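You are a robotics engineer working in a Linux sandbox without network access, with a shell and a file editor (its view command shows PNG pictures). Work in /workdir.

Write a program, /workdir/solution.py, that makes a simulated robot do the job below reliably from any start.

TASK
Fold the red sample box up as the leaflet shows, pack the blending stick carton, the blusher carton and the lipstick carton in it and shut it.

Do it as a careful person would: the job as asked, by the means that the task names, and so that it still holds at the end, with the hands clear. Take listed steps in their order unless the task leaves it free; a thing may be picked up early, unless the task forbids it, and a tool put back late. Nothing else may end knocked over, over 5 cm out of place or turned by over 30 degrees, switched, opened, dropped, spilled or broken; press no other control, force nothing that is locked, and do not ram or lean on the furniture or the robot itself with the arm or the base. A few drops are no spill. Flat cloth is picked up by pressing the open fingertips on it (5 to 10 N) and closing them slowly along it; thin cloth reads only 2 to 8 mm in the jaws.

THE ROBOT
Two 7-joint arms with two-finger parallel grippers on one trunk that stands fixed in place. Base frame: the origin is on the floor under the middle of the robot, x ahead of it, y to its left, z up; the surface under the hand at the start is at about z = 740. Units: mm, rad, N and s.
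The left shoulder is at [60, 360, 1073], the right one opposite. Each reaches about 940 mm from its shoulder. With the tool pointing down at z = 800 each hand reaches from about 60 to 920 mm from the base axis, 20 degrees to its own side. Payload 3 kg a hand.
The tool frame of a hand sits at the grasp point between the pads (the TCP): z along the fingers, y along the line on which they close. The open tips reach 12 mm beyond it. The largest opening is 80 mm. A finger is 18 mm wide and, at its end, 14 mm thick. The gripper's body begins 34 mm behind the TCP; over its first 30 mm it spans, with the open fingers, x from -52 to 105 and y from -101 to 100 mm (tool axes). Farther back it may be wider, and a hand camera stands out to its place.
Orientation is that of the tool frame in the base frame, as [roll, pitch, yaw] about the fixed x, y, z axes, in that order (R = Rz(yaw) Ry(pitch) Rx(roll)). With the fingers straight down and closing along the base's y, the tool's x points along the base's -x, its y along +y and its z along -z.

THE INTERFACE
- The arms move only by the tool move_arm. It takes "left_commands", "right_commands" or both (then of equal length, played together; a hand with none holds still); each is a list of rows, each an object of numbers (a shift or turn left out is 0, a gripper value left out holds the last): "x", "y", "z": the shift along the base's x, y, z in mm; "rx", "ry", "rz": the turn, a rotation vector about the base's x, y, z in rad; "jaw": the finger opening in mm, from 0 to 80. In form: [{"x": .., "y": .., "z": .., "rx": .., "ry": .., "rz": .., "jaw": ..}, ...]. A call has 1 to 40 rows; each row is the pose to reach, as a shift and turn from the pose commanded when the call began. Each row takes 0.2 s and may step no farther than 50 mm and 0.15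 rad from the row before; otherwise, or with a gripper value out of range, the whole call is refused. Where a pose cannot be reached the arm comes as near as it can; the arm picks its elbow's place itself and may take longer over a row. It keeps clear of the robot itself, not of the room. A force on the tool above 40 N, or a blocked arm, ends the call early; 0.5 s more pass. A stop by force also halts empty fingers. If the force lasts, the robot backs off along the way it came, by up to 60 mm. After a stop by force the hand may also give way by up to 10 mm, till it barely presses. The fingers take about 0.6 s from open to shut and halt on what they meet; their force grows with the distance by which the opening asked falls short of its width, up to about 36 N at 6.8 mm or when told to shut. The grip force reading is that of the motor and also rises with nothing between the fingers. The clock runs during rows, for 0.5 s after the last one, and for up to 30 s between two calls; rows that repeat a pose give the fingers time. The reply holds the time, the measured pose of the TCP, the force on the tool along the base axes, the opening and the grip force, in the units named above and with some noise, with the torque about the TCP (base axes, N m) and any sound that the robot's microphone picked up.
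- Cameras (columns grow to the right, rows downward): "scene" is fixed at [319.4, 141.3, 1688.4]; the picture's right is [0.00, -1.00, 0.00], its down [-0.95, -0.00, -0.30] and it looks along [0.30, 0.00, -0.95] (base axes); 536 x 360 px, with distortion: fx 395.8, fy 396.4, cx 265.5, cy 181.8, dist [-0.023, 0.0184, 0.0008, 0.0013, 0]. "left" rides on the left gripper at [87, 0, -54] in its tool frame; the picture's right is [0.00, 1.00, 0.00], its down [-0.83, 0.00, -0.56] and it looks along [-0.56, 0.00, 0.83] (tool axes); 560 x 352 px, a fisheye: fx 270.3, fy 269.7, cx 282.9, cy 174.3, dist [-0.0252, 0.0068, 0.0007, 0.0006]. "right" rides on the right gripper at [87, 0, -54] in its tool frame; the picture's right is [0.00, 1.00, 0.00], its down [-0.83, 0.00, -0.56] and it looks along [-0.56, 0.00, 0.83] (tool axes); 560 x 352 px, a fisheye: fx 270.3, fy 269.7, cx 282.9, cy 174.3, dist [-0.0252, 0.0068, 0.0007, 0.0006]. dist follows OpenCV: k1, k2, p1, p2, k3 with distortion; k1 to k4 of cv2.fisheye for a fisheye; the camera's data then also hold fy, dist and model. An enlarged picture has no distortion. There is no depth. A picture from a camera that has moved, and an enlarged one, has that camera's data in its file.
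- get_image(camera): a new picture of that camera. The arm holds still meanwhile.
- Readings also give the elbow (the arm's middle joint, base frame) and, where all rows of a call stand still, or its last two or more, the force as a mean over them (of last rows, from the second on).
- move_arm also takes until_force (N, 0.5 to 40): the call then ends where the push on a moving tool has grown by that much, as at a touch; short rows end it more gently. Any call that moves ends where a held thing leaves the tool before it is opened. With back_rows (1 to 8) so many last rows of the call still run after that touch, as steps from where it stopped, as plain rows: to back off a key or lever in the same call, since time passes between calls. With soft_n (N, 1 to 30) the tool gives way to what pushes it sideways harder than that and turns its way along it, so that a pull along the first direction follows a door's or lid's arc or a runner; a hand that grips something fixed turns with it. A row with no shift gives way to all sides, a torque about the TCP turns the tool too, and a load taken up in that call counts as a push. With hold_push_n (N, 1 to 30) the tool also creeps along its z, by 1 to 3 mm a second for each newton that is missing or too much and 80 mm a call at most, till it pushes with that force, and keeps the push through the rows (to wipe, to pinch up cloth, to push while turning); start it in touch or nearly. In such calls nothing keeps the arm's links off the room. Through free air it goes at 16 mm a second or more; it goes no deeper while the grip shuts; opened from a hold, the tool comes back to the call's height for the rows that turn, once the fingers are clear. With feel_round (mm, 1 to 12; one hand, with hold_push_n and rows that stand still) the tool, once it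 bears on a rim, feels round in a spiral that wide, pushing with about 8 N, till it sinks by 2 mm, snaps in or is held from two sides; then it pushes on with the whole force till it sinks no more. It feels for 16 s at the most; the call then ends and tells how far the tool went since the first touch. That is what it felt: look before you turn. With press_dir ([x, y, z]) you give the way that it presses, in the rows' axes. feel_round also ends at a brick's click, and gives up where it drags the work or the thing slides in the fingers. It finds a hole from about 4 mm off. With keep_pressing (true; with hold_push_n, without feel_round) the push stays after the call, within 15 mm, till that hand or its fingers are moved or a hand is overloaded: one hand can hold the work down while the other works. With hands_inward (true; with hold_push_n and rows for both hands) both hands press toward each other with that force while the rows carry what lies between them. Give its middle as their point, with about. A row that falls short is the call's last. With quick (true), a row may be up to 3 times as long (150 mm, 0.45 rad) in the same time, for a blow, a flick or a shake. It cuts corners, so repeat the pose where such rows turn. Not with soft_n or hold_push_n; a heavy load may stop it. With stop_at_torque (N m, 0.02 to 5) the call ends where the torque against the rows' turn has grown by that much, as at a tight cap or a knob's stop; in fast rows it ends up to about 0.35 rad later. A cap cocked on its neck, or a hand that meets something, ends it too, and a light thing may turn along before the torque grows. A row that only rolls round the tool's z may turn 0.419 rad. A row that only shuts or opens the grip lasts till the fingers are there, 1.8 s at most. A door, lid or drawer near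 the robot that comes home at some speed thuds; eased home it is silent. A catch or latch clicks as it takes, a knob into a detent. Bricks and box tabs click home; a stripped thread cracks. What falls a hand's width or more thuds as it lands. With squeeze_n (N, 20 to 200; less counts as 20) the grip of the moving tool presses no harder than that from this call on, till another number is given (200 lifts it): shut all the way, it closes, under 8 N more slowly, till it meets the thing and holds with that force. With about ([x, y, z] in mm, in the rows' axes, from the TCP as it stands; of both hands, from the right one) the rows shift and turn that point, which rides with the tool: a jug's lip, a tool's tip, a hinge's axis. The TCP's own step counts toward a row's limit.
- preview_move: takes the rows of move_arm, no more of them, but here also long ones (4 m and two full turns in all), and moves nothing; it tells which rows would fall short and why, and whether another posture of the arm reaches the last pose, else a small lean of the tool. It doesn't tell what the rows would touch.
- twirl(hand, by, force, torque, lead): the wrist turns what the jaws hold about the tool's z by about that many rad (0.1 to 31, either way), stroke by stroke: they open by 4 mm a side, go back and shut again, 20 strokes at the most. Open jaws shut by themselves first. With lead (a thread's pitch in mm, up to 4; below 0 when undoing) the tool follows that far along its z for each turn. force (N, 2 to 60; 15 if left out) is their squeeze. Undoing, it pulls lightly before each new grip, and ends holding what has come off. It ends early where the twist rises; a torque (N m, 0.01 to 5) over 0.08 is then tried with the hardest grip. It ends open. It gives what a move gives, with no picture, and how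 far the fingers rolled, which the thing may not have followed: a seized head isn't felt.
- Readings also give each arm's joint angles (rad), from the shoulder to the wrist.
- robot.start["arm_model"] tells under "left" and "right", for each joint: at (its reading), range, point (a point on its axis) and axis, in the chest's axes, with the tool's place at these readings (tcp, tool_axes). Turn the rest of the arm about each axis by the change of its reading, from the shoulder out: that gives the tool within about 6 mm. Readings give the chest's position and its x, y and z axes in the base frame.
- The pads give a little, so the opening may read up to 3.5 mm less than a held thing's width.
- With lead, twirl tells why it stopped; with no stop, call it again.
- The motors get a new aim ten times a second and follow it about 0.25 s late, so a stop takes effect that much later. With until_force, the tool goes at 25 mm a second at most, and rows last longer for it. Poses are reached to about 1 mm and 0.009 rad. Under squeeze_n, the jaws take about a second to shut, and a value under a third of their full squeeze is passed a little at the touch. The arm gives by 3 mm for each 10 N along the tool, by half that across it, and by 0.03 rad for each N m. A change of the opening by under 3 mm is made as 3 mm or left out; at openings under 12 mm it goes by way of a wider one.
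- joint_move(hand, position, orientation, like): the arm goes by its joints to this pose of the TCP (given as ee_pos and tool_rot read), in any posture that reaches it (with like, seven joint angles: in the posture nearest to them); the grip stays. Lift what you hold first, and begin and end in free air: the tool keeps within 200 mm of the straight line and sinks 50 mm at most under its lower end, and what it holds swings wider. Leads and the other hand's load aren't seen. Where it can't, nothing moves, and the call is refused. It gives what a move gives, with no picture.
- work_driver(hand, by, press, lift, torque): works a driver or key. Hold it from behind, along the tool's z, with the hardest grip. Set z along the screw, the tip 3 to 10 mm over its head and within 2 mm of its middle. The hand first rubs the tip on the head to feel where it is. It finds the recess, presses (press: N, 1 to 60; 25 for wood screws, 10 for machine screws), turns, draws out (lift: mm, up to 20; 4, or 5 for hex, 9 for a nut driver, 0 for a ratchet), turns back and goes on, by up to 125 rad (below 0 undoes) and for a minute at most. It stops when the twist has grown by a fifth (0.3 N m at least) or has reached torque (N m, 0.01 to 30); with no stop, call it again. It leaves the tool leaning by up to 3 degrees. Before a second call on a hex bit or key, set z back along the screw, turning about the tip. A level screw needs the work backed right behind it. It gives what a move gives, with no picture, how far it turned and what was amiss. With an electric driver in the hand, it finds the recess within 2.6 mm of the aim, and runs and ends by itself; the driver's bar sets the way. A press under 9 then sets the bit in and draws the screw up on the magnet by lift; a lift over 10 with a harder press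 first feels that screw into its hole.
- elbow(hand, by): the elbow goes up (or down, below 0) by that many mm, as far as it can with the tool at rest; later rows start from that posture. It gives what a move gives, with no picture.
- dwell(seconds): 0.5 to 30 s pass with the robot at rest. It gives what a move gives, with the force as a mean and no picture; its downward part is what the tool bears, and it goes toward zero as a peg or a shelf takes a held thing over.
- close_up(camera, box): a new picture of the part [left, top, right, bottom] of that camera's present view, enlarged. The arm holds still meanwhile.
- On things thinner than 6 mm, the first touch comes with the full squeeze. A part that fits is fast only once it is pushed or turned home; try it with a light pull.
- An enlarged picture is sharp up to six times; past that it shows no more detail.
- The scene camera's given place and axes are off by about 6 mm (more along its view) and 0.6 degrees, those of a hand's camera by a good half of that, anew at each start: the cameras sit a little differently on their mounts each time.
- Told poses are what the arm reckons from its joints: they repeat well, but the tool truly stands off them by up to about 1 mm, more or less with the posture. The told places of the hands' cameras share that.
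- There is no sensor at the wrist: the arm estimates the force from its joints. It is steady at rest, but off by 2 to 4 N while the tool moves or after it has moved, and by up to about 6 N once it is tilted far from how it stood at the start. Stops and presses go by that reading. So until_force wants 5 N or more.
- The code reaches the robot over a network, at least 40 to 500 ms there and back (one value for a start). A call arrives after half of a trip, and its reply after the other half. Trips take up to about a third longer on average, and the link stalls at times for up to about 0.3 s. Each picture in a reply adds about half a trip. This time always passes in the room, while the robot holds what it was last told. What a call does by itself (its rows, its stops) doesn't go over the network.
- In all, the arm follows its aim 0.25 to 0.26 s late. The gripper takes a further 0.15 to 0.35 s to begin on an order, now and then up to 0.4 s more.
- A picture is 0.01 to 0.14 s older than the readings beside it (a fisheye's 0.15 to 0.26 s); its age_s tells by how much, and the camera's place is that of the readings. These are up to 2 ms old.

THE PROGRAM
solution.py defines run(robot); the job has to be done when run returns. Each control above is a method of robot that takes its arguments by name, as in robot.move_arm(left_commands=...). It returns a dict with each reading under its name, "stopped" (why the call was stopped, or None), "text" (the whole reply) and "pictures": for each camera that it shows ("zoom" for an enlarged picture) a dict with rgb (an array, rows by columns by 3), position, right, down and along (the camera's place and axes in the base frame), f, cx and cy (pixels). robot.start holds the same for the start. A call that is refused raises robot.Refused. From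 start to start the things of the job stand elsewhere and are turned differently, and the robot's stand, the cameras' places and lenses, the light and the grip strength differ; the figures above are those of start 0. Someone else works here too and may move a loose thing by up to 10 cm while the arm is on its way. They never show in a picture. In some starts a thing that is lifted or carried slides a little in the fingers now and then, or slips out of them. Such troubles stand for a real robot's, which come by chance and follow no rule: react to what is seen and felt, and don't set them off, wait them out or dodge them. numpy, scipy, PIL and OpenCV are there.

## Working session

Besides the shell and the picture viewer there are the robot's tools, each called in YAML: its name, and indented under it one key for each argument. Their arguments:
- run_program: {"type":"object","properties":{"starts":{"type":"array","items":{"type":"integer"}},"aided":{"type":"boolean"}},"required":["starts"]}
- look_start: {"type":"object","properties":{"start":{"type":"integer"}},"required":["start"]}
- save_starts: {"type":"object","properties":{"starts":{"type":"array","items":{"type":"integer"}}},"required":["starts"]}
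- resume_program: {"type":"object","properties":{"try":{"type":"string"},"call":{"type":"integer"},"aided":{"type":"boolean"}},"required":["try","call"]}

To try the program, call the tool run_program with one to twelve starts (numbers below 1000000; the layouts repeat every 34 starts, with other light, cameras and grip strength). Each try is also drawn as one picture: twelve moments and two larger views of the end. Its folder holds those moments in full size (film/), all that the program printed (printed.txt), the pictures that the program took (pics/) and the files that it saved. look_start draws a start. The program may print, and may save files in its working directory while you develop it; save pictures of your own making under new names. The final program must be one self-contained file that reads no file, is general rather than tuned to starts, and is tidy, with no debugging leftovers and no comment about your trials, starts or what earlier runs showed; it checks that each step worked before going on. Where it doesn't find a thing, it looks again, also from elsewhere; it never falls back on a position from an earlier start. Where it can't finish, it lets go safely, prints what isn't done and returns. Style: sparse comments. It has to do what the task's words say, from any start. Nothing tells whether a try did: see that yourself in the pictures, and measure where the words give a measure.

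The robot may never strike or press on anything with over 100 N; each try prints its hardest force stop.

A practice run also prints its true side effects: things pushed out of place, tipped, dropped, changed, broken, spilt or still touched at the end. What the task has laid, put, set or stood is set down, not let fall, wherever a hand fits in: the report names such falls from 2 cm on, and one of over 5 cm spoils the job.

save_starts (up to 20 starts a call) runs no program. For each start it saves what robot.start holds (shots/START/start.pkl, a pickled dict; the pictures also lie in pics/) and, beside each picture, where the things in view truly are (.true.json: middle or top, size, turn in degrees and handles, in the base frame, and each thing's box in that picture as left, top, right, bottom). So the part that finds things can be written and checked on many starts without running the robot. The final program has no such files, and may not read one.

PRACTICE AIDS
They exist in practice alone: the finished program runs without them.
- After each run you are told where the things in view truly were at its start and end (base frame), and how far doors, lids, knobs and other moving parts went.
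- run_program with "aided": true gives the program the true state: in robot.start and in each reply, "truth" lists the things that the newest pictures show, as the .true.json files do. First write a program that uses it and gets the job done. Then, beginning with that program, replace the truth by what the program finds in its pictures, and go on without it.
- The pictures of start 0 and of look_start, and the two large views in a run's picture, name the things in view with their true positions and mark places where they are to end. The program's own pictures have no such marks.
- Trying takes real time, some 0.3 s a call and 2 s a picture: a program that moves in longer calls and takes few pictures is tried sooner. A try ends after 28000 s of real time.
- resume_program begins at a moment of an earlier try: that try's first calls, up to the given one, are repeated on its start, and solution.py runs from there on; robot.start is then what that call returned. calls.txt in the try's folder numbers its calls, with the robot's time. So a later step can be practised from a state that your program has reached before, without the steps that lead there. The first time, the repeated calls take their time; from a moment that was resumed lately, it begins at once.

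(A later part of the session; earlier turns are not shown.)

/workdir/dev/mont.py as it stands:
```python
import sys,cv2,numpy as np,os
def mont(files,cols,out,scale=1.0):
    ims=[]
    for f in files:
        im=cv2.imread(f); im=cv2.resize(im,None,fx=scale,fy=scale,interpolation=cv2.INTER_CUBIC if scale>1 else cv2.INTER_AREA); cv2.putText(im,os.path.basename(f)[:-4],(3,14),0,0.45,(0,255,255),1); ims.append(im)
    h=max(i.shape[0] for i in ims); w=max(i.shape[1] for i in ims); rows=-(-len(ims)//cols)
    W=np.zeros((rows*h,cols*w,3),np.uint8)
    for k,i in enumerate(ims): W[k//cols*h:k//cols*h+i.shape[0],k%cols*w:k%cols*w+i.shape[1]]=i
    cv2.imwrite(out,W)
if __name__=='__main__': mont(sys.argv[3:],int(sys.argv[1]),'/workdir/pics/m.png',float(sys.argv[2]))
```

run_program:
  starts: [0,1,2,3,4,5,6,7,8,9,10,11]
  aided: true

```text
start 0: the program ran to its end; ended at 22 s after 15 calls; force stops 0; side effects: none; picture: runs/050_start0/film.png
truly, at the start (base frame, mm): red sample box middle [551.0, 97.0, 741.0], turned 48.0 degrees; blending stick carton middle [624.0, 407.0, 750.0], turned -147.0 degrees; red sample box inside top [549.0, 98.0, 743.0], turned 48.0 degrees; blusher carton middle [452.0, -130.0, 749.0], turned 31.0 degrees; lipstick carton middle [661.0, -158.0, 751.0], turned -175.0 degrees; red sample box right lid wing middle [506.0, 276.0, 741.0], turned to 0.0 degrees (shut 90.0, open 0.0); red sample box left front ear middle [534.0, -41.0, 741.0], turned to -0.0 degrees (shut 90.0, open 0.0); red sample box right back ear middle [570.0, 233.0, 741.0], turned to 0.0 degrees (shut 90.0, open 0.0); red sample box left side middle [474.0, 13.0, 741.0], turned to 0.0 degrees (shut 90.0, open 0.0); red sample box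 lid middle [439.0, 199.0, 741.0], turned to -0.0 degrees (shut 90.0, open 0.0); red sample box lid flap middle [388.0, 245.0, 741.0], turned to 0.0 degrees (shut 90.0, open 0.0); red sample box right side middle [627.0, 180.0, 741.0], turned to 0.0 degrees (shut 90.0, open 0.0); red sample box back wall middle [493.0, 150.0, 741.0], turned to -0.0 degrees (shut 90.0, open 0.0); gold applicator head middle [557.0, 494.0, 762.0], turned -78.0 degrees; red sample box inner wall middle [645.0, 11.0, 741.0], turned to -0.0 degrees (shut 90.0, open 0.0); red sample box wall top middle [627.0, 27.0, 741.0], turned to -0.0 degrees (shut 90.0, open 0.0)
truly, at the end (base frame, mm): red sample box middle [551.0, 97.0, 741.0], turned 48.0 degrees; blending stick carton middle [624.0, 407.0, 750.0], turned -147.0 degrees; red sample box inside top [549.0, 98.0, 743.0], turned 48.0 degrees; blusher carton middle [452.0, -130.0, 749.0], turned 31.0 degrees; lipstick carton middle [661.0, -158.0, 751.0], turned -175.0 degrees; red sample box right back ear middle [570.0, 233.0, 741.0], turned to 0.0 degrees (shut 90.0, open 0.0); red sample box back wall middle [493.0, 150.0, 741.0], turned to -0.0 degrees (shut 90.0, open 0.0); red sample box right lid wing middle [506.0, 276.0, 741.0], turned to 0.0 degrees (shut 90.0, open 0.0); red sample box right side middle [627.0, 180.0, 741.0], turned to 0.0 degrees (shut 90.0, open 0.0); red sample box lid middle [439.0, 199.0, 741.0], turned to -0.0 degrees (shut 90.0, open 0.0); red sample box lid flap middle [388.0, 245.0, 741.0], turned to 0.0 degrees (shut 90.0, open 0.0); red sample box left front ear middle [534.0, -41.0, 741.0], turned to -0.0 degrees (shut 90.0, open 0.0); red sample box right front ear middle [686.0, 126.0,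 741.0], turned to -0.0 degrees (shut 90.0, open 0.0); red sample box front wall middle [608.0, 44.0, 741.0], turned to -0.0 degrees (shut 90.0, open 0.0); red sample box left back ear middle [417.0, 66.0, 741.0], turned to 0.0 degrees (shut 90.0, open 0.0); red sample box left lid wing middle [368.0, 125.0, 741.0], turned to 0.0 degrees (shut 90.0, open 0.0)
truly, parts that move: red sample box right lid wing turns from 90 (shut) to 0 (open) degrees: 0 at the start, 0 to 0 on the way, 0 at the end; red sample box left front ear turns from 90 (shut) to 0 (open) degrees: -0 at the start, -0 to -0 on the way, -0 at the end; red sample box right back ear turns from 90 (shut) to 0 (open) degrees: 0 at the start, 0 to 0 on the way, 0 at the end; red sample box left side turns from 90 (shut) to 0 (open) degrees: 0 at the start, 0 to 0 on the way, 0 at the end; red sample box lid turns from 90 (shut) to 0 (open) degrees: -0 at the start, -0 to -0 on the way, -0 at the end; red sample box lid flap turns from 90 (shut) to 0 (open) degrees: 0 at the start, 0 to 0 on the way, 0 at the end; red sample box right side turns from 90 (shut) to 0 (open) degrees: 0 at the start, 0 to 0 on the way, 0 at the end; red sample box back wall turns from 90 (shut) to 0 (open) degrees: -0 at the start, -0 to -0 on the way, -0 at the end

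start 1: the program ran to its end; ended at 24 s after 15 calls; force stops 0; side effects: none; picture: runs/050_start1/film.png
truly, at the start (base frame, mm): red sample box middle [563.0, -9.0, 741.0], turned -104.0 degrees; blending stick carton middle [520.0, 212.0, 750.0], turned -110.0 degrees; red sample box inside top [565.0, -10.0, 743.0], turned -104.0 degrees; blusher carton middle [552.0, -245.0, 749.0], turned -154.0 degrees; lipstick carton middle [603.0, -338.0, 751.0], turned -77.0 degrees; red sample box left side middle [590.0, 101.0, 741.0], turned to 0.0 degrees (shut 90.0, open 0.0); red sample box left front ear middle [512.0, 119.0, 741.0], turned to -0.0 degrees (shut 90.0, open 0.0); red sample box left back ear middle [665.0, 82.0, 741.0], turned to 0.0 degrees (shut 90.0, open 0.0); red sample box front wall middle [487.0, 9.0, 741.0], turned to -0.0 degrees (shut 90.0, open 0.0); red sample box wall top middle [463.0, 15.0, 741.0], turned to -0.0 degrees (shut 90.0, open 0.0); red sample box back wall middle [639.0, -28.0, 741.0], turned to -0.0 degrees (shut 90.0, open 0.0); red sample box inner wall middle [439.0, 20.0, 741.0], turned to -0.0 degrees (shut 90.0, open 0.0); red sample box left lid wing middle [737.0, 54.0, 741.0], turned to 0.0 degrees (shut 90.0, open 0.0); red sample box right back ear middle [612.0, -137.0, 741.0], turned to 0.0 degrees (shut 90.0, open 0.0); red sample box right lid wing middle [689.0, -145.0, 741.0], turned to 0.0 degrees (shut 90.0, open 0.0); red sample box lid middle [710.0, -45.0, 741.0], turned to -0.0 degrees (shut 90.0, open 0.0)
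truly, at the end (base frame, mm): red sample box middle [563.0, -9.0, 741.0], turned -104.0 degrees; blending stick carton middle [520.0, 212.0, 750.0], turned -110.0 degrees; red sample box inside top [565.0, -10.0, 743.0], turned -104.0 degrees; blusher carton middle [552.0, -245.0, 749.0], turned -154.0 degrees; lipstick carton middle [603.0, -338.0, 751.0], turned -77.0 degrees; red sample box right side middle [537.0, -119.0, 741.0], turned to 0.0 degrees (shut 90.0, open 0.0); red sample box left front ear middle [512.0, 119.0, 741.0], turned to -0.0 degrees (shut 90.0, open 0.0); red sample box right back ear middle [612.0, -137.0, 741.0], turned to 0.0 degrees (shut 90.0, open 0.0); gold applicator head middle [557.0, 344.0, 762.0], turned -78.0 degrees; red sample box left side middle [590.0, 101.0, 741.0], turned to 0.0 degrees (shut 90.0, open 0.0); red sample box right front ear middle [459.0, -100.0, 741.0], turned to -0.0 degrees (shut 90.0, open 0.0); gold applicator head middle [638.0, 347.0, 762.0], turned -96.0 degrees; red sample box right lid wing middle [689.0, -145.0, 741.0], turned to 0.0 degrees (shut 90.0, open 0.0); red sample box left back ear middle [665.0, 82.0, 741.0], turned to 0.0 degrees (shut 90.0, open 0.0); gold applicator head middle [555.0, 408.0, 762.0], turned -91.0 degrees; red sample box front wall middle [487.0, 9.0, 741.0], turned to -0.0 degrees (shut 90.0, open 0.0)
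truly, parts that move: red sample box left side turns from 90 (shut) to 0 (open) degrees: 0 at the start, 0 to 0 on the way, 0 at the end; red sample box left front ear turns from 90 (shut) to 0 (open) degrees: -0 at the start, -0 to -0 on the way, -0 at the end; red sample box left back ear turns from 90 (shut) to 0 (open) degrees: 0 at the start, 0 to 0 on the way, 0 at the end; red sample box front wall turns from 90 (shut) to 0 (open) degrees: -0 at the start, -0 to -0 on the way, -0 at the end; red sample box wall top turns from 90 (shut) to 0 (open) degrees: -0 at the start, -0 to -0 on the way, -0 at the end; red sample box back wall turns from 90 (shut) to 0 (open) degrees: -0 at the start, -0 to -0 on the way, -0 at the end; red sample box inner wall turns from 90 (shut) to 0 (open) degrees: -0 at the start, -0 to -0 on the way, -0 at the end; red sample box left lid wing turns from 90 (shut) to 0 (open) degrees: 0 at the start, 0 to 0 on the way, 0 at the end

start 2: the program ran to its end; ended at 20 s after 15 calls; force stops 0; side effects: none; picture: runs/050_start2/film.png
truly, at the start (base frame, mm): red sample box middle [589.0, -31.0, 741.0], turned -80.0 degrees; blending stick carton middle [674.0, 237.0, 750.0], turned 163.0 degrees; red sample box inside top [591.0, -31.0, 743.0], turned -80.0 degrees; blusher carton middle [610.0, -230.0, 749.0], turned -75.0 degrees; lipstick carton middle [814.0, -206.0, 751.0], turned 167.0 degrees; gold applicator head middle [607.0, 344.0, 762.0], turned -78.0 degrees; gold applicator head middle [688.0, 347.0, 762.0], turned -96.0 degrees; red sample box left back ear middle [647.0, 93.0, 741.0], turned to 0.0 degrees (shut 90.0, open 0.0); red sample box left side middle [570.0, 80.0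, 741.0], turned to 0.0 degrees (shut 90.0, open 0.0); red sample box left lid wing middle [723.0, 96.0, 741.0], turned to 0.0 degrees (shut 90.0, open 0.0); gold applicator head middle [605.0, 408.0, 762.0], turned -91.0 degrees; gold applicator head middle [692.0, 409.0, 762.0], turned -100.0 degrees; red sample box left front ear middle [491.0, 66.0, 741.0], turned to -0.0 degrees (shut 90.0, open 0.0); red sample box right front ear middle [530.0, -157.0, 741.0], turned to -0.0 degrees (shut 90.0, open 0.0); red sample box back wall middle [667.0, -18.0, 741.0], turned to -0.0 degrees (shut 90.0, open 0.0); red sample box lid middle [739.0, -5.0, 741.0], turned to -0.0 degrees (shut 90.0, open 0.0)
truly, at the end (base frame, mm): red sample box middle [589.0, -31.0, 741.0], turned -80.0 degrees; blending stick carton middle [674.0, 237.0, 750.0], turned 163.0 degrees; red sample box inside top [591.0, -31.0, 743.0], turned -80.0 degrees; blusher carton middle [610.0, -230.0, 749.0], turned -75.0 degrees; lipstick carton middle [814.0, -206.0, 751.0], turned 167.0 degrees; red sample box right front ear middle [530.0, -157.0, 741.0], turned to -0.0 degrees (shut 90.0, open 0.0); red sample box right side middle [609.0, -143.0, 741.0], turned to 0.0 degrees (shut 90.0, open 0.0); red sample box left side middle [570.0, 80.0, 741.0], turned to 0.0 degrees (shut 90.0, open 0.0); gold applicator head middle [607.0, 344.0, 762.0], turned -78.0 degrees; red sample box left front ear middle [491.0, 66.0, 741.0], turned to -0.0 degrees (shut 90.0, open 0.0); red sample box left back ear middle [647.0, 93.0, 741.0], turned to 0.0 degrees (shut 90.0, open 0.0); red sample box front wall middle [512.0, -45.0, 741.0], turned to -0.0 degrees (shut 90.0, open 0.0); red sample box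 wall top middle [488.0, -49.0, 741.0], turned to -0.0 degrees (shut 90.0, open 0.0); red sample box right back ear middle [685.0, -129.0, 741.0], turned to 0.0 degrees (shut 90.0, open 0.0); red sample box inner wall middle [464.0, -53.0, 741.0], turned to -0.0 degrees (shut 90.0, open 0.0); gold applicator head middle [688.0, 347.0, 762.0], turned -96.0 degrees
truly, parts that move: red sample box left back ear turns from 90 (shut) to 0 (open) degrees: 0 at the start, 0 to 0 on the way, 0 at the end; red sample box left side turns from 90 (shut) to 0 (open) degrees: 0 at the start, 0 to 0 on the way, 0 at the end; red sample box left lid wing turns from 90 (shut) to 0 (open) degrees: 0 at the start, 0 to 0 on the way, 0 at the end; red sample box left front ear turns from 90 (shut) to 0 (open) degrees: -0 at the start, -0 to -0 on the way, -0 at the end; red sample box right front ear turns from 90 (shut) to 0 (open) degrees: -0 at the start, -0 to -0 on the way, -0 at the end; red sample box back wall turns from 90 (shut) to 0 (open) degrees: -0 at the start, -0 to -0 on the way, -0 at the end; red sample box lid turns from 90 (shut) to 0 (open) degrees: -0 at the start, -0 to -0 on the way, -0 at the end; red sample box right side turns from 90 (shut) to 0 (open) degrees: 0 at the start, 0 to 0 on the way, 0 at the end

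start 3: the program ran to its end; ended at 21 s after 15 calls; force stops 0; side effects: none; picture: runs/050_start3/film.png
truly, at the start (base frame, mm): red sample box middle [581.0, -143.0, 741.0], turned 83.0 degrees; blending stick carton middle [729.0, 70.0, 750.0], turned 146.0 degrees; red sample box inside top [579.0, -142.0, 743.0], turned 83.0 degrees; blusher carton middle [726.0, -347.0, 749.0], turned -175.0 degrees; lipstick carton middle [465.0, -307.0, 751.0], turned 139.0 degrees; red sample box right side middle [594.0, -30.0, 741.0], turned to 0.0 degrees (shut 90.0, open 0.0); red sample box right front ear middle [673.0, -40.0, 741.0], turned to -0.0 degrees (shut 90.0, open 0.0); red sample box right back ear middle [517.0, -22.0, 741.0], turned to 0.0 degrees (shut 90.0, open 0.0); red sample box right lid wing middle [440.0, -23.0, 741.0], turned to 0.0 degrees (shut 90.0, open 0.0); red sample box front wall middle [658.0, -152.0, 741.0], turned to -0.0 degrees (shut 90.0, open 0.0); red sample box wall top middle [683.0, -155.0, 741.0], turned to -0.0 degrees (shut 90.0, open 0.0); red sample box back wall middle [503.0, -134.0, 741.0], turned to -0.0 degrees (shut 90.0, open 0.0); red sample box inner wall middle [707.0, -158.0, 741.0], turned to -0.0 degrees (shut 90.0, open 0.0); red sample box left lid wing middle [416.0, -226.0, 741.0], turned to 0.0 degrees (shut 90.0, open 0.0); red sample box left back ear middle [490.0, -246.0, 741.0], turned to 0.0 degrees (shut 90.0, open 0.0); red sample box lid middle [430.0, -125.0, 741.0], turned to -0.0 degrees (shut 90.0, open 0.0)
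truly, at the end (base frame, mm): red sample box middle [581.0, -143.0, 741.0], turned 83.0 degrees; blending stick carton middle [729.0, 70.0, 750.0], turned 146.0 degrees; red sample box inside top [579.0, -142.0, 743.0], turned 83.0 degrees; blusher carton middle [726.0, -347.0, 749.0], turned -175.0 degrees; lipstick carton middle [465.0, -307.0, 751.0], turned 139.0 degrees; gold applicator head middle [557.0, 294.0, 762.0], turned -78.0 degrees; red sample box left side middle [567.0, -255.0, 741.0], turned to 0.0 degrees (shut 90.0, open 0.0); red sample box left back ear middle [490.0, -246.0, 741.0], turned to 0.0 degrees (shut 90.0, open 0.0); red sample box back wall middle [503.0, -134.0, 741.0], turned to -0.0 degrees (shut 90.0, open 0.0); gold applicator head middle [638.0, 297.0, 762.0], turned -96.0 degrees; red sample box left front ear middle [647.0, -264.0, 741.0], turned to -0.0 degrees (shut 90.0, open 0.0); red sample box left lid wing middle [416.0, -226.0, 741.0], turned to 0.0 degrees (shut 90.0, open 0.0); red sample box front wall middle [658.0, -152.0, 741.0], turned to -0.0 degrees (shut 90.0, open 0.0); gold applicator head middle [555.0, 358.0, 762.0], turned -91.0 degrees; red sample box lid middle [430.0, -125.0, 741.0], turned to -0.0 degrees (shut 90.0, open 0.0); red sample box wall top middle [683.0, -155.0, 741.0], turned to -0.0 degrees (shut 90.0, open 0.0)
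truly, parts that move: red sample box right side turns from 90 (shut) to 0 (open) degrees: 0 at the start, 0 to 0 on the way, 0 at the end; red sample box right front ear turns from 90 (shut) to 0 (open) degrees: -0 at the start, -0 to -0 on the way, -0 at the end; red sample box right back ear turns from 90 (shut) to 0 (open) degrees: 0 at the start, 0 to 0 on the way, 0 at the end; red sample box right lid wing turns from 90 (shut) to 0 (open) degrees: 0 at the start, 0 to 0 on the way, 0 at the end; red sample box front wall turns from 90 (shut) to 0 (open) degrees: -0 at the start, -0 to -0 on the way, -0 at the end; red sample box wall top turns from 90 (shut) to 0 (open) degrees: -0 at the start, -0 to -0 on the way, -0 at the end; red sample box back wall turns from 90 (shut) to 0 (open) degrees: -0 at the start, -0 to -0 on the way, -0 at the end; red sample box inner wall turns from 90 (shut) to 0 (open) degrees: -0 at the start, -0 to -0 on the way, -0 at the end

start 4: the program ran to its end; ended at 23 s after 15 calls; force stops 0; side effects: none; picture: runs/050_start4/film.png
truly, at the start (base frame, mm): red sample box middle [657.0, 103.0, 741.0], turned -52.0 degrees; blending stick carton middle [511.0, 317.0, 750.0], turned -115.0 degrees; red sample box inside top [658.0, 104.0, 743.0], turned -52.0 degrees; blusher carton middle [524.0, -169.0, 749.0], turned 92.0 degrees; lipstick carton middle [689.0, -118.0, 751.0], turned 37.0 degrees; red sample box left back ear middle [649.0, 240.0, 741.0], turned to 0.0 degrees (shut 90.0, open 0.0); gold applicator head middle [607.0, 444.0, 762.0], turned -78.0 degrees; red sample box left lid wing middle [715.0, 279.0, 741.0], turned to 0.0 degrees (shut 90.0, open 0.0); gold applicator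 head middle [688.0, 447.0, 762.0], turned -96.0 degrees; red sample box left side middle [587.0, 193.0, 741.0], turned to 0.0 degrees (shut 90.0, open 0.0); gold applicator head middle [605.0, 508.0, 762.0], turned -91.0 degrees; gold applicator head middle [692.0, 509.0, 762.0], turned -100.0 degrees; red sample box back wall middle [719.0, 151.0, 741.0], turned to -0.0 degrees (shut 90.0, open 0.0); red sample box lid middle [776.0, 196.0, 741.0], turned to -0.0 degrees (shut 90.0, open 0.0); red sample box left front ear middle [524.0, 143.0, 741.0], turned to -0.0 degrees (shut 90.0, open 0.0); red sample box lid flap middle [830.0, 238.0, 741.0], turned to 0.0 degrees (shut 90.0, open 0.0)
truly, at the end (base frame, mm): red sample box middle [657.0, 103.0, 741.0], turned -52.0 degrees; blending stick carton middle [511.0, 317.0, 750.0], turned -115.0 degrees; red sample box inside top [658.0, 104.0, 743.0], turned -52.0 degrees; blusher carton middle [524.0, -169.0, 749.0], turned 92.0 degrees; lipstick carton middle [689.0, -118.0, 751.0], turned 37.0 degrees; red sample box left side middle [587.0, 193.0, 741.0], turned to 0.0 degrees (shut 90.0, open 0.0); red sample box left front ear middle [524.0, 143.0, 741.0], turned to -0.0 degrees (shut 90.0, open 0.0); red sample box left back ear middle [649.0, 240.0, 741.0], turned to 0.0 degrees (shut 90.0, open 0.0); red sample box front wall middle [595.0, 55.0, 741.0], turned to -0.0 degrees (shut 90.0, open 0.0); red sample box wall top middle [575.0, 40.0, 741.0], turned to -0.0 degrees (shut 90.0, open 0.0); red sample box inner wall middle [556.0, 25.0, 741.0], turned to 0.0 degrees (shut 90.0, open 0.0); red sample box back wall middle [719.0, 151.0, 741.0], turned to -0.0 degrees (shut 90.0, open 0.0); red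 sample box left lid wing middle [715.0, 279.0, 741.0], turned to 0.0 degrees (shut 90.0, open 0.0); red sample box right front ear middle [663.0, -35.0, 741.0], turned to -0.0 degrees (shut 90.0, open 0.0); gold applicator head middle [607.0, 444.0, 762.0], turned -78.0 degrees; red sample box lid middle [776.0, 196.0, 741.0], turned to -0.0 degrees (shut 90.0, open 0.0)
truly, parts that move: red sample box left back ear turns from 90 (shut) to 0 (open) degrees: 0 at the start, 0 to 0 on the way, 0 at the end; red sample box left lid wing turns from 90 (shut) to 0 (open) degrees: 0 at the start, 0 to 0 on the way, 0 at the end; red sample box left side turns from 90 (shut) to 0 (open) degrees: 0 at the start, 0 to 0 on the way, 0 at the end; red sample box back wall turns from 90 (shut) to 0 (open) degrees: -0 at the start, -0 to -0 on the way, -0 at the end; red sample box lid turns from 90 (shut) to 0 (open) degrees: -0 at the start, -0 to -0 on the way, -0 at the end; red sample box left front ear turns from 90 (shut) to 0 (open) degrees: -0 at the start, -0 to -0 on the way, -0 at the end; red sample box lid flap turns from 90 (shut) to 0 (open) degrees: 0 at the start, 0 to 0 on the way, 0 at the end; red sample box front wall turns from 90 (shut) to 0 (open) degrees: -0 at the start, -0 to -0 on the way, -0 at the end

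start 5: the program ran to its end; ended at 23 s after 15 calls; force stops 0; side effects: none; picture: runs/050_start5/film.png
truly, at the start (base frame, mm): red sample box middle [621.0, 69.0, 741.0], turned -149.0 degrees; blending stick carton middle [596.0, 351.0, 750.0], turned 177.0 degrees; red sample box inside top [622.0, 68.0, 743.0], turned -149.0 degrees; blusher carton middle [444.0, -51.0, 749.0], turned -142.0 degrees; lipstick carton middle [496.0, -175.0, 751.0], turned -148.0 degrees; red sample box right back ear middle [564.0, -55.0, 741.0], turned to 0.0 degrees (shut 90.0, open 0.0); red sample box right lid wing middle [612.0, -115.0, 741.0], turned to 0.0 degrees (shut 90.0, open 0.0); red sample box right side middle [524.0, 11.0, 741.0], turned to 0.0 degrees (shut 90.0, open 0.0); red sample box back wall middle [661.0, 2.0, 741.0], turned to -0.0 degrees (shut 90.0, open 0.0); red sample box lid middle [699.0, -61.0, 741.0], turned to -0.0 degrees (shut 90.0, open 0.0); red sample box inner wall middle [556.0, 179.0, 741.0], turned to 0.0 degrees (shut 90.0, open 0.0); red sample box right front ear middle [483.0, 80.0, 741.0], turned to -0.0 degrees (shut 90.0, open 0.0); red sample box wall top middle [568.0, 158.0, 741.0], turned to -0.0 degrees (shut 90.0, open 0.0); red sample box front wall middle [581.0, 136.0, 741.0], turned to -0.0 degrees (shut 90.0, open 0.0); red sample box lid flap middle [734.0, -120.0, 741.0], turned to 0.0 degrees (shut 90.0, open 0.0); red sample box left front ear middle [677.0, 196.0, 741.0], turned to -0.0 degrees (shut 90.0, open 0.0)
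truly, at the end (base frame, mm): red sample box middle [621.0, 69.0, 741.0], turned -149.0 degrees; blending stick carton middle [596.0, 351.0, 750.0], turned 177.0 degrees; red sample box inside top [622.0, 68.0, 743.0], turned -149.0 degrees; blusher carton middle [444.0, -51.0, 749.0], turned -142.0 degrees; lipstick carton middle [496.0, -175.0, 751.0], turned -148.0 degrees; red sample box inner wall middle [556.0, 179.0, 741.0], turned to 0.0 degrees (shut 90.0, open 0.0); red sample box wall top middle [568.0, 158.0, 741.0], turned to -0.0 degrees (shut 90.0, open 0.0); red sample box front wall middle [581.0, 136.0, 741.0], turned to -0.0 degrees (shut 90.0, open 0.0); red sample box right lid wing middle [612.0, -115.0, 741.0], turned to 0.0 degrees (shut 90.0, open 0.0); red sample box right front ear middle [483.0, 80.0, 741.0], turned to -0.0 degrees (shut 90.0, open 0.0); red sample box left front ear middle [677.0, 196.0, 741.0], turned to -0.0 degrees (shut 90.0, open 0.0); red sample box right back ear middle [564.0, -55.0, 741.0], turned to 0.0 degrees (shut 90.0, open 0.0); red sample box right side middle [524.0, 11.0, 741.0], turned to 0.0 degrees (shut 90.0, open 0.0); red sample box left side middle [718.0, 127.0, 741.0], turned to 0.0 degrees (shut 90.0, open 0.0); red sample box lid flap middle [734.0, -120.0, 741.0], turned to 0.0 degrees (shut 90.0, open 0.0); red sample box lid middle [699.0, -61.0, 741.0], turned to -0.0 degrees (shut 90.0, open 0.0)
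truly, parts that move: red sample box right back ear turns from 90 (shut) to 0 (open) degrees: 0 at the start, 0 to 0 on the way, 0 at the end; red sample box right lid wing turns from 90 (shut) to 0 (open) degrees: 0 at the start, 0 to 0 on the way, 0 at the end; red sample box right side turns from 90 (shut) to 0 (open) degrees: 0 at the start, 0 to 0 on the way, 0 at the end; red sample box back wall turns from 90 (shut) to 0 (open) degrees: -0 at the start, -0 to -0 on the way, -0 at the end; red sample box lid turns from 90 (shut) to 0 (open) degrees: -0 at the start, -0 to -0 on the way, -0 at the end; red sample box inner wall turns from 90 (shut) to 0 (open) degrees: 0 at the start, 0 to 0 on the way, 0 at the end; red sample box right front ear turns from 90 (shut) to 0 (open) degrees: -0 at the start, -0 to -0 on the way, -0 at the end; red sample box wall top turns from 90 (shut) to 0 (open) degrees: -0 at the start, -0 to -0 on the way, -0 at the end

start 6: the program ran to its end; ended at 25 s after 15 calls; force stops 0; side effects: none; picture: runs/050_start6/film.png
truly, at the start (base frame, mm): red sample box middle [641.0, -57.0, 741.0], turned 104.0 degrees; blending stick carton middle [581.0, 206.0, 750.0], turned -13.0 degrees; red sample box inside top [639.0, -57.0, 743.0], turned 104.0 degrees; blusher carton middle [448.0, -274.0, 749.0], turned 44.0 degrees; lipstick carton middle [593.0, -273.0, 751.0], turned -37.0 degrees; red sample box right side middle [614.0, 53.0, 741.0], turned to 0.0 degrees (shut 90.0, open 0.0); red sample box right back ear middle [539.0, 34.0, 741.0], turned to 0.0 degrees (shut 90.0, open 0.0); red sample box left lid wing middle [516.0, -193.0, 741.0], turned to 0.0 degrees (shut 90.0, open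 0.0); red sample box right front ear middle [693.0, 72.0, 741.0], turned to -0.0 degrees (shut 90.0, open 0.0); red sample box right lid wing middle [468.0, 6.0, 741.0], turned to 0.0 degrees (shut 90.0, open 0.0); red sample box left back ear middle [592.0, -185.0, 741.0], turned to 0.0 degrees (shut 90.0, open 0.0); red sample box lid flap middle [427.0, -109.0, 741.0], turned to 0.0 degrees (shut 90.0, open 0.0); red sample box lid middle [494.0, -93.0, 741.0], turned to -0.0 degrees (shut 90.0, open 0.0); red sample box back wall middle [565.0, -75.0, 741.0], turned to -0.0 degrees (shut 90.0, open 0.0); red sample box front wall middle [717.0, -39.0, 741.0], turned to -0.0 degrees (shut 90.0, open 0.0); red sample box left side middle [668.0, -167.0, 741.0], turned to 0.0 degrees (shut 90.0, open 0.0)
truly, at the end (base frame, mm): red sample box middle [641.0, -57.0, 741.0], turned 104.0 degrees; blending stick carton middle [581.0, 206.0, 750.0], turned -13.0 degrees; red sample box inside top [639.0, -57.0, 743.0], turned 104.0 degrees; blusher carton middle [448.0, -274.0, 749.0], turned 44.0 degrees; lipstick carton middle [593.0, -273.0, 751.0], turned -37.0 degrees; red sample box left lid wing middle [516.0, -193.0, 741.0], turned to 0.0 degrees (shut 90.0, open 0.0); red sample box left back ear middle [592.0, -185.0, 741.0], turned to 0.0 degrees (shut 90.0, open 0.0); red sample box lid middle [494.0, -93.0, 741.0], turned to -0.0 degrees (shut 90.0, open 0.0); red sample box back wall middle [565.0, -75.0, 741.0], turned to -0.0 degrees (shut 90.0, open 0.0); red sample box left side middle [668.0, -167.0, 741.0], turned to 0.0 degrees (shut 90.0, open 0.0); red sample box lid flap middle [427.0, -109.0, 741.0], turned to 0.0 degrees (shut 90.0, open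 0.0); red sample box right side middle [614.0, 53.0, 741.0], turned to 0.0 degrees (shut 90.0, open 0.0); red sample box right back ear middle [539.0, 34.0, 741.0], turned to 0.0 degrees (shut 90.0, open 0.0); gold applicator head middle [557.0, 394.0, 762.0], turned -78.0 degrees; red sample box right front ear middle [693.0, 72.0, 741.0], turned to -0.0 degrees (shut 90.0, open 0.0); gold applicator head middle [638.0, 397.0, 762.0], turned -96.0 degrees
truly, parts that move: red sample box right side turns from 90 (shut) to 0 (open) degrees: 0 at the start, 0 to 0 on the way, 0 at the end; red sample box right back ear turns from 90 (shut) to 0 (open) degrees: 0 at the start, 0 to 0 on the way, 0 at the end; red sample box left lid wing turns from 90 (shut) to 0 (open) degrees: 0 at the start, 0 to 0 on the way, 0 at the end; red sample box right front ear turns from 90 (shut) to 0 (open) degrees: -0 at the start, -0 to -0 on the way, -0 at the end; red sample box right lid wing turns from 90 (shut) to 0 (open) degrees: 0 at the start, 0 to 0 on the way, 0 at the end; red sample box left back ear turns from 90 (shut) to 0 (open) degrees: 0 at the start, 0 to 0 on the way, 0 at the end; red sample box lid flap turns from 90 (shut) to 0 (open) degrees: 0 at the start, 0 to 0 on the way, 0 at the end; red sample box lid turns from 90 (shut) to 0 (open) degrees: -0 at the start, -0 to -0 on the way, -0 at the end

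start 7: the program ran to its end; ended at 22 s after 15 calls; force stops 0; side effects: none; picture: runs/050_start7/film.png
truly, at the start (base frame, mm): red sample box middle [608.0, -88.0, 741.0], turned -78.0 degrees; blending stick carton middle [620.0, 242.0, 750.0], turned -70.0 degrees; red sample box inside top [610.0, -88.0, 743.0], turned -78.0 degrees; blusher carton middle [590.0, -381.0, 749.0], turned 86.0 degrees; lipstick carton middle [706.0, -313.0, 751.0], turned 180.0 degrees; red sample box right front ear middle [554.0, -216.0, 741.0], turned to -0.0 degrees (shut 90.0, open 0.0); red sample box left front ear middle [506.0, 5.0, 741.0], turned to -0.0 degrees (shut 90.0, open 0.0); red sample box right side middle [633.0, -199.0, 741.0], turned to 0.0 degrees (shut 90.0, open 0.0); red sample box left side middle [584.0, 22.0, 741.0], turned to 0.0 degrees (shut 90.0, open 0.0); red sample box inner wall middle [484.0, -116.0, 741.0], turned to 0.0 degrees (shut 90.0, open 0.0); red sample box wall top middle [508.0, -111.0, 741.0], turned to -0.0 degrees (shut 90.0, open 0.0); red sample box front wall middle [532.0, -105.0, 741.0], turned to -0.0 degrees (shut 90.0, open 0.0); red sample box right back ear middle [709.0, -182.0, 741.0], turned to 0.0 degrees (shut 90.0, open 0.0); red sample box left back ear middle [660.0, 39.0, 741.0], turned to 0.0 degrees (shut 90.0, open 0.0); red sample box back wall middle [685.0, -71.0, 741.0], turned to -0.0 degrees (shut 90.0, open 0.0); red sample box right lid wing middle [781.0, -155.0, 741.0], turned to 0.0 degrees (shut 90.0, open 0.0)
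truly, at the end (base frame, mm): red sample box middle [608.0, -88.0, 741.0], turned -78.0 degrees; blending stick carton middle [620.0, 242.0, 750.0], turned -70.0 degrees; red sample box inside top [610.0, -88.0, 743.0], turned -78.0 degrees; blusher carton middle [590.0, -381.0, 749.0], turned 86.0 degrees; lipstick carton middle [706.0, -313.0, 751.0], turned 180.0 degrees; red sample box right front ear middle [554.0, -216.0, 741.0], turned to -0.0 degrees (shut 90.0, open 0.0); red sample box right side middle [633.0, -199.0, 741.0], turned to 0.0 degrees (shut 90.0, open 0.0); red sample box wall top middle [508.0, -111.0, 741.0], turned to -0.0 degrees (shut 90.0, open 0.0); red sample box front wall middle [532.0, -105.0, 741.0], turned to -0.0 degrees (shut 90.0, open 0.0); red sample box inner wall middle [484.0, -116.0, 741.0], turned to 0.0 degrees (shut 90.0, open 0.0); gold applicator head middle [607.0, 344.0, 762.0], turned -78.0 degrees; red sample box right back ear middle [709.0, -182.0, 741.0], turned to 0.0 degrees (shut 90.0, open 0.0); red sample box left side middle [584.0, 22.0, 741.0], turned to 0.0 degrees (shut 90.0, open 0.0); gold applicator head middle [688.0, 347.0, 762.0], turned -96.0 degrees; red sample box back wall middle [685.0, -71.0, 741.0], turned to -0.0 degrees (shut 90.0, open 0.0); gold applicator head middle [605.0, 408.0, 762.0], turned -91.0 degrees
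truly, parts that move: red sample box right front ear turns from 90 (shut) to 0 (open) degrees: -0 at the start, -0 to -0 on the way, -0 at the end; red sample box left front ear turns from 90 (shut) to 0 (open) degrees: -0 at the start, -0 to -0 on the way, -0 at the end; red sample box right side turns from 90 (shut) to 0 (open) degrees: 0 at the start, 0 to 0 on the way, 0 at the end; red sample box left side turns from 90 (shut) to 0 (open) degrees: 0 at the start, 0 to 0 on the way, 0 at the end; red sample box inner wall turns from 90 (shut) to 0 (open) degrees: 0 at the start, 0 to 0 on the way, 0 at the end; red sample box wall top turns from 90 (shut) to 0 (open) degrees: -0 at the start, -0 to -0 on the way, -0 at the end; red sample box front wall turns from 90 (shut) to 0 (open) degrees: -0 at the start, -0 to -0 on the way, -0 at the end; red sample box right back ear turns from 90 (shut) to 0 (open) degrees: 0 at the start, 0 to 0 on the way, 0 at the end

start 8: the program ran to its end; ended at 20 s after 15 calls; force stops 0; side effects: none; picture: runs/050_start8/film.png
truly, at the start (base frame, mm): red sample box middle [653.0, 101.0, 741.0], turned -29.0 degrees; blending stick carton middle [471.0, 336.0, 750.0], turned -63.0 degrees; red sample box inside top [654.0, 103.0, 743.0], turned -29.0 degrees; blusher carton middle [514.0, -149.0, 749.0], turned -64.0 degrees; lipstick carton middle [453.0, -23.0, 751.0], turned 61.0 degrees; red sample box left back ear middle [592.0, 224.0, 741.0], turned to 0.0 degrees (shut 90.0, open 0.0); red sample box left lid wing middle [638.0, 285.0, 741.0], turned to 0.0 degrees (shut 90.0, open 0.0); gold applicator head middle [557.0, 494.0, 762.0], turned -78.0 degrees; red sample box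 left side middle [554.0, 156.0, 741.0], turned to 0.0 degrees (shut 90.0, open 0.0); gold applicator head middle [638.0, 497.0, 762.0], turned -96.0 degrees; gold applicator head middle [555.0, 558.0, 762.0], turned -91.0 degrees; red sample box inner wall middle [591.0, -10.0, 741.0], turned to 0.0 degrees (shut 90.0, open 0.0); red sample box left front ear middle [515.0, 86.0, 741.0], turned to -0.0 degrees (shut 90.0, open 0.0); red sample box wall top middle [603.0, 11.0, 741.0], turned to -0.0 degrees (shut 90.0, open 0.0); red sample box lid middle [726.0, 234.0, 741.0], turned to -0.0 degrees (shut 90.0, open 0.0); red sample box back wall middle [691.0, 170.0, 741.0], turned to -0.0 degrees (shut 90.0, open 0.0)
truly, at the end (base frame, mm): red sample box middle [653.0, 101.0, 741.0], turned -29.0 degrees; blending stick carton middle [471.0, 336.0, 750.0], turned -63.0 degrees; red sample box inside top [654.0, 103.0, 743.0], turned -29.0 degrees; blusher carton middle [514.0, -149.0, 749.0], turned -64.0 degrees; lipstick carton middle [453.0, -23.0, 751.0], turned 61.0 degrees; red sample box left side middle [554.0, 156.0, 741.0], turned to 0.0 degrees (shut 90.0, open 0.0); red sample box left back ear middle [592.0, 224.0, 741.0], turned to 0.0 degrees (shut 90.0, open 0.0); red sample box left front ear middle [515.0, 86.0, 741.0], turned to -0.0 degrees (shut 90.0, open 0.0); red sample box left lid wing middle [638.0, 285.0, 741.0], turned to 0.0 degrees (shut 90.0, open 0.0); red sample box back wall middle [691.0, 170.0, 741.0], turned to -0.0 degrees (shut 90.0, open 0.0); red sample box front wall middle [615.0, 33.0, 741.0], turned to -0.0 degrees (shut 90.0, open 0.0); red sample box lid middle [726.0, 234.0, 741.0], turned to -0.0 degrees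 (shut 90.0, open 0.0); red sample box inner wall middle [591.0, -10.0, 741.0], turned to 0.0 degrees (shut 90.0, open 0.0); red sample box wall top middle [603.0, 11.0, 741.0], turned to -0.0 degrees (shut 90.0, open 0.0); red sample box lid flap middle [760.0, 294.0, 741.0], turned to 0.0 degrees (shut 90.0, open 0.0); red sample box right front ear middle [713.0, -24.0, 741.0], turned to -0.0 degrees (shut 90.0, open 0.0)
truly, parts that move: red sample box left back ear turns from 90 (shut) to 0 (open) degrees: 0 at the start, 0 to 0 on the way, 0 at the end; red sample box left lid wing turns from 90 (shut) to 0 (open) degrees: 0 at the start, 0 to 0 on the way, 0 at the end; red sample box left side turns from 90 (shut) to 0 (open) degrees: 0 at the start, 0 to 0 on the way, 0 at the end; red sample box inner wall turns from 90 (shut) to 0 (open) degrees: 0 at the start, 0 to 0 on the way, 0 at the end; red sample box left front ear turns from 90 (shut) to 0 (open) degrees: -0 at the start, -0 to -0 on the way, -0 at the end; red sample box wall top turns from 90 (shut) to 0 (open) degrees: -0 at the start, -0 to -0 on the way, -0 at the end; red sample box lid turns from 90 (shut) to 0 (open) degrees: -0 at the start, -0 to -0 on the way, -0 at the end; red sample box back wall turns from 90 (shut) to 0 (open) degrees: -0 at the start, -0 to -0 on the way, -0 at the end

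start 9: the program ran to its end; ended at 26 s after 15 calls; force stops 0; side effects: none; picture: runs/050_start9/film.png
truly, at the start (base frame, mm): red sample box middle [590.0, -2.0, 741.0], turned 111.0 degrees; blending stick carton middle [518.0, 234.0, 750.0], turned -41.0 degrees; red sample box inside top [588.0, -3.0, 743.0], turned 111.0 degrees; blusher carton middle [420.0, -310.0, 749.0], turned -70.0 degrees; lipstick carton middle [579.0, -214.0, 751.0], turned 150.0 degrees; red sample box right side middle [549.0, 103.0, 741.0], turned to 0.0 degrees (shut 90.0, open 0.0); red sample box right front ear middle [624.0, 132.0, 741.0], turned to -0.0 degrees (shut 90.0, open 0.0); red sample box right back ear middle [476.0, 75.0, 741.0], turned to 0.0 degrees (shut 90.0, open 0.0); red sample box left lid wing middle [483.0, -153.0, 741.0], turned to 0.0 degrees (shut 90.0, open 0.0); gold applicator head middle [507.0, 394.0, 762.0], turned -78.0 degrees; red sample box right lid wing middle [409.0, 38.0, 741.0], turned to 0.0 degrees (shut 90.0, open 0.0); red sample box left back ear middle [558.0, -135.0, 741.0], turned to 0.0 degrees (shut 90.0, open 0.0); gold applicator head middle [588.0, 397.0, 762.0], turned -96.0 degrees; red sample box front wall middle [663.0, 26.0, 741.0], turned to -0.0 degrees (shut 90.0, open 0.0); red sample box back wall middle [517.0, -30.0, 741.0], turned to -0.0 degrees (shut 90.0, open 0.0); red sample box wall top middle [686.0, 35.0, 741.0], turned to -0.0 degrees (shut 90.0, open 0.0)
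truly, at the end (base frame, mm): red sample box middle [590.0, -2.0, 741.0], turned 111.0 degrees; blending stick carton middle [518.0, 234.0, 750.0], turned -41.0 degrees; red sample box inside top [588.0, -3.0, 743.0], turned 111.0 degrees; blusher carton middle [420.0, -310.0, 749.0], turned -70.0 degrees; lipstick carton middle [579.0, -214.0, 751.0], turned 150.0 degrees; red sample box left back ear middle [558.0, -135.0, 741.0], turned to 0.0 degrees (shut 90.0, open 0.0); red sample box left lid wing middle [483.0, -153.0, 741.0], turned to 0.0 degrees (shut 90.0, open 0.0); red sample box right side middle [549.0, 103.0, 741.0], turned to 0.0 degrees (shut 90.0, open 0.0); red sample box right front ear middle [624.0, 132.0, 741.0], turned to -0.0 degrees (shut 90.0, open 0.0); red sample box left side middle [631.0, -108.0, 741.0], turned to 0.0 degrees (shut 90.0, open 0.0); red sample box right back ear middle [476.0, 75.0, 741.0], turned to 0.0 degrees (shut 90.0, open 0.0); red sample box lid middle [449.0, -57.0, 741.0], turned to -0.0 degrees (shut 90.0, open 0.0); red sample box back wall middle [517.0, -30.0, 741.0], turned to -0.0 degrees (shut 90.0, open 0.0); gold applicator head middle [507.0, 394.0, 762.0], turned -78.0 degrees; gold applicator head middle [588.0, 397.0, 762.0], turned -96.0 degrees; red sample box lid flap middle [385.0, -82.0, 741.0], turned to 0.0 degrees (shut 90.0, open 0.0)
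truly, parts that move: red sample box right side turns from 90 (shut) to 0 (open) degrees: 0 at the start, 0 to 0 on the way, 0 at the end; red sample box right front ear turns from 90 (shut) to 0 (open) degrees: -0 at the start, -0 to -0 on the way, -0 at the end; red sample box right back ear turns from 90 (shut) to 0 (open) degrees: 0 at the start, 0 to 0 on the way, 0 at the end; red sample box left lid wing turns from 90 (shut) to 0 (open) degrees: 0 at the start, 0 to 0 on the way, 0 at the end; red sample box right lid wing turns from 90 (shut) to 0 (open) degrees: 0 at the start, 0 to 0 on the way, 0 at the end; red sample box left back ear turns from 90 (shut) to 0 (open) degrees: 0 at the start, 0 to 0 on the way, 0 at the end; red sample box front wall turns from 90 (shut) to 0 (open) degrees: -0 at the start, -0 to -0 on the way, -0 at the end; red sample box back wall turns from 90 (shut) to 0 (open) degrees: -0 at the start, -0 to -0 on the way, -0 at the end

start 10: the program ran to its end; ended at 24 s after 15 calls; force stops 0; side effects: none; picture: runs/050_start10/film.png
truly, at the start (base frame, mm): red sample box middle [688.0, 20.0, 741.0], turned 124.0 degrees; blending stick carton middle [636.0, 349.0, 750.0], turned -146.0 degrees; red sample box inside top [687.0, 19.0, 743.0], turned 124.0 degrees; blusher carton middle [510.0, -227.0, 749.0], turned -81.0 degrees; lipstick carton middle [641.0, -235.0, 751.0], turned -162.0 degrees; gold applicator head middle [607.0, 444.0, 762.0], turned -78.0 degrees; red sample box right front ear middle [693.0, 159.0, 741.0], turned to -0.0 degrees (shut 90.0, open 0.0); red sample box right side middle [626.0, 114.0, 741.0], turned to 0.0 degrees (shut 90.0, open 0.0); gold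 applicator head middle [688.0, 447.0, 762.0], turned -96.0 degrees; red sample box right back ear middle [561.0, 71.0, 741.0], turned to 0.0 degrees (shut 90.0, open 0.0); gold applicator head middle [605.0, 508.0, 762.0], turned -91.0 degrees; gold applicator head middle [691.0, 509.0, 762.0], turned -100.0 degrees; red sample box left lid wing middle [617.0, -150.0, 741.0], turned to 0.0 degrees (shut 90.0, open 0.0); red sample box right lid wing middle [503.0, 21.0, 741.0], turned to 0.0 degrees (shut 90.0, open 0.0); red sample box lid flap middle [505.0, -101.0, 741.0], turned to 0.0 degrees (shut 90.0, open 0.0); red sample box front wall middle [753.0, 63.0, 741.0], turned to -0.0 degrees (shut 90.0, open 0.0)
truly, at the end (base frame, mm): red sample box middle [688.0, 20.0, 741.0], turned 124.0 degrees; blending stick carton middle [636.0, 349.0, 750.0], turned -146.0 degrees; red sample box inside top [687.0, 19.0, 743.0], turned 124.0 degrees; blusher carton middle [510.0, -227.0, 749.0], turned -81.0 degrees; lipstick carton middle [641.0, -235.0, 751.0], turned -162.0 degrees; red sample box left lid wing middle [617.0, -150.0, 741.0], turned to 0.0 degrees (shut 90.0, open 0.0); red sample box lid flap middle [505.0, -101.0, 741.0], turned to 0.0 degrees (shut 90.0, open 0.0); red sample box right side middle [626.0, 114.0, 741.0], turned to 0.0 degrees (shut 90.0, open 0.0); red sample box right back ear middle [561.0, 71.0, 741.0], turned to 0.0 degrees (shut 90.0, open 0.0); red sample box lid middle [562.0, -63.0, 741.0], turned to -0.0 degrees (shut 90.0, open 0.0); red sample box right front ear middle [693.0, 159.0, 741.0], turned to -0.0 degrees (shut 90.0, open 0.0); red sample box left back ear middle [686.0, -117.0, 741.0], turned to 0.0 degrees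 (shut 90.0, open 0.0); red sample box right lid wing middle [503.0, 21.0, 741.0], turned to 0.0 degrees (shut 90.0, open 0.0); red sample box back wall middle [623.0, -23.0, 741.0], turned to -0.0 degrees (shut 90.0, open 0.0); gold applicator head middle [607.0, 444.0, 762.0], turned -78.0 degrees; red sample box left side middle [751.0, -74.0, 741.0], turned to 0.0 degrees (shut 90.0, open 0.0)
truly, parts that move: red sample box right front ear turns from 90 (shut) to 0 (open) degrees: -0 at the start, -0 to -0 on the way, -0 at the end; red sample box right side turns from 90 (shut) to 0 (open) degrees: 0 at the start, 0 to 0 on the way, 0 at the end; red sample box right back ear turns from 90 (shut) to 0 (open) degrees: 0 at the start, 0 to 0 on the way, 0 at the end; red sample box left lid wing turns from 90 (shut) to 0 (open) degrees: 0 at the start, 0 to 0 on the way, 0 at the end; red sample box right lid wing turns from 90 (shut) to 0 (open) degrees: 0 at the start, 0 to 0 on the way, 0 at the end; red sample box lid flap turns from 90 (shut) to 0 (open) degrees: 0 at the start, 0 to 0 on the way, 0 at the end; red sample box front wall turns from 90 (shut) to 0 (open) degrees: -0 at the start, -0 to -0 on the way, -0 at the end; red sample box lid turns from 90 (shut) to 0 (open) degrees: -0 at the start, -0 to -0 on the way, -0 at the end

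start 11: the program ran to its end; ended at 21 s after 15 calls; force stops 0; side effects: none; picture: runs/050_start11/film.png
truly, at the start (base frame, mm): red sample box middle [534.0, -89.0, 741.0], turned -90.0 degrees; blending stick carton middle [485.0, 142.0, 750.0], turned -7.0 degrees; red sample box inside top [536.0, -89.0, 743.0], turned -90.0 degrees; blusher carton middle [606.0, -325.0, 749.0], turned -176.0 degrees; lipstick carton middle [507.0, -297.0, 751.0], turned 6.0 degrees; red sample box left side middle [534.0, 24.0, 741.0], turned to 0.0 degrees (shut 90.0, open 0.0); red sample box left front ear middle [454.0, 24.0, 741.0], turned to -0.0 degrees (shut 90.0, open 0.0); red sample box left back ear middle [612.0, 24.0, 741.0], turned to 0.0 degrees (shut 90.0, open 0.0); gold applicator head middle [557.0, 294.0, 762.0], turned -78.0 degrees; red sample box right side middle [533.0, -202.0, 741.0], turned to 0.0 degrees (shut 90.0, open 0.0); gold applicator head middle [638.0, 297.0, 762.0], turned -96.0 degrees; red sample box right back ear middle [611.0, -202.0, 741.0], turned to 0.0 degrees (shut 90.0, open 0.0); red sample box left lid wing middle [688.0, 13.0, 741.0], turned to 0.0 degrees (shut 90.0, open 0.0); red sample box right front ear middle [453.0, -202.0, 741.0], turned to -0.0 degrees (shut 90.0, open 0.0); gold applicator head middle [555.0, 358.0, 762.0], turned -91.0 degrees; red sample box front wall middle [456.0, -89.0, 741.0], turned to -0.0 degrees (shut 90.0, open 0.0)
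truly, at the end (base frame, mm): red sample box middle [534.0, -89.0, 741.0], turned -90.0 degrees; blending stick carton middle [485.0, 142.0, 750.0], turned -7.0 degrees; red sample box inside top [536.0, -89.0, 743.0], turned -90.0 degrees; blusher carton middle [606.0, -325.0, 749.0], turned -176.0 degrees; lipstick carton middle [507.0, -297.0, 751.0], turned 6.0 degrees; red sample box right side middle [533.0, -202.0, 741.0], turned to 0.0 degrees (shut 90.0, open 0.0); gold applicator head middle [557.0, 294.0, 762.0], turned -78.0 degrees; red sample box right back ear middle [611.0, -202.0, 741.0], turned to 0.0 degrees (shut 90.0, open 0.0); red sample box right front ear middle [453.0, -202.0, 741.0], turned to -0.0 degrees (shut 90.0, open 0.0); gold applicator head middle [638.0, 297.0, 762.0], turned -96.0 degrees; gold applicator head middle [555.0, 358.0, 762.0], turned -91.0 degrees; red sample box back wall middle [612.0, -89.0, 741.0], turned to -0.0 degrees (shut 90.0, open 0.0); red sample box front wall middle [456.0, -89.0, 741.0], turned to -0.0 degrees (shut 90.0, open 0.0); red sample box right lid wing middle [687.0, -192.0, 741.0], turned to 0.0 degrees (shut 90.0, open 0.0); red sample box wall top middle [431.0, -89.0, 741.0], turned to -0.0 degrees (shut 90.0, open 0.0); gold applicator head middle [642.0, 359.0, 762.0], turned -100.0 degrees
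truly, parts that move: red sample box left side turns from 90 (shut) to 0 (open) degrees: 0 at the start, 0 to 0 on the way, 0 at the end; red sample box left front ear turns from 90 (shut) to 0 (open) degrees: -0 at the start, -0 to -0 on the way, -0 at the end; red sample box left back ear turns from 90 (shut) to 0 (open) degrees: 0 at the start, 0 to 0 on the way, 0 at the end; red sample box right side turns from 90 (shut) to 0 (open) degrees: 0 at the start, 0 to 0 on the way, 0 at the end; red sample box right back ear turns from 90 (shut) to 0 (open) degrees: 0 at the start, 0 to 0 on the way, 0 at the end; red sample box left lid wing turns from 90 (shut) to 0 (open) degrees: 0 at the start, 0 to 0 on the way, 0 at the end; red sample box right front ear turns from 90 (shut) to 0 (open) degrees: -0 at the start, -0 to -0 on the way, -0 at the end; red sample box front wall turns from 90 (shut) to 0 (open) degrees: -0 at the start, -0 to -0 on the way, -0 at the end
```

```bash
cd /workdir
ls runs/050_start3/pics | tr '\n' ' '; python3 dev/mont.py 4 0.8 runs/050_start3/pics/0{05,06,07,10,11,14,15}_*.png runs/050_start9/pics/005_*.png 2>&1 | tail -1
```

```text
000_left.json 000_left.png 000_right.json 000_right.png 000_scene.json 000_scene.png 007_scene.json 007_scene.png 008_right.json 008_right.png 009_left.json 009_left.png 012_right.json 012_right.png 013_left.json 013_left.png 017_right.json 017_right.png 018_left.json 018_left.png 
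```

```bash
cd /workdir; python3 dev/mont.py 4 0.8 runs/050_start3/pics/0{07,08,09,12,13,17,18}_*.png runs/050_start9/pics/007_*.png
```

```text
(no output)
```

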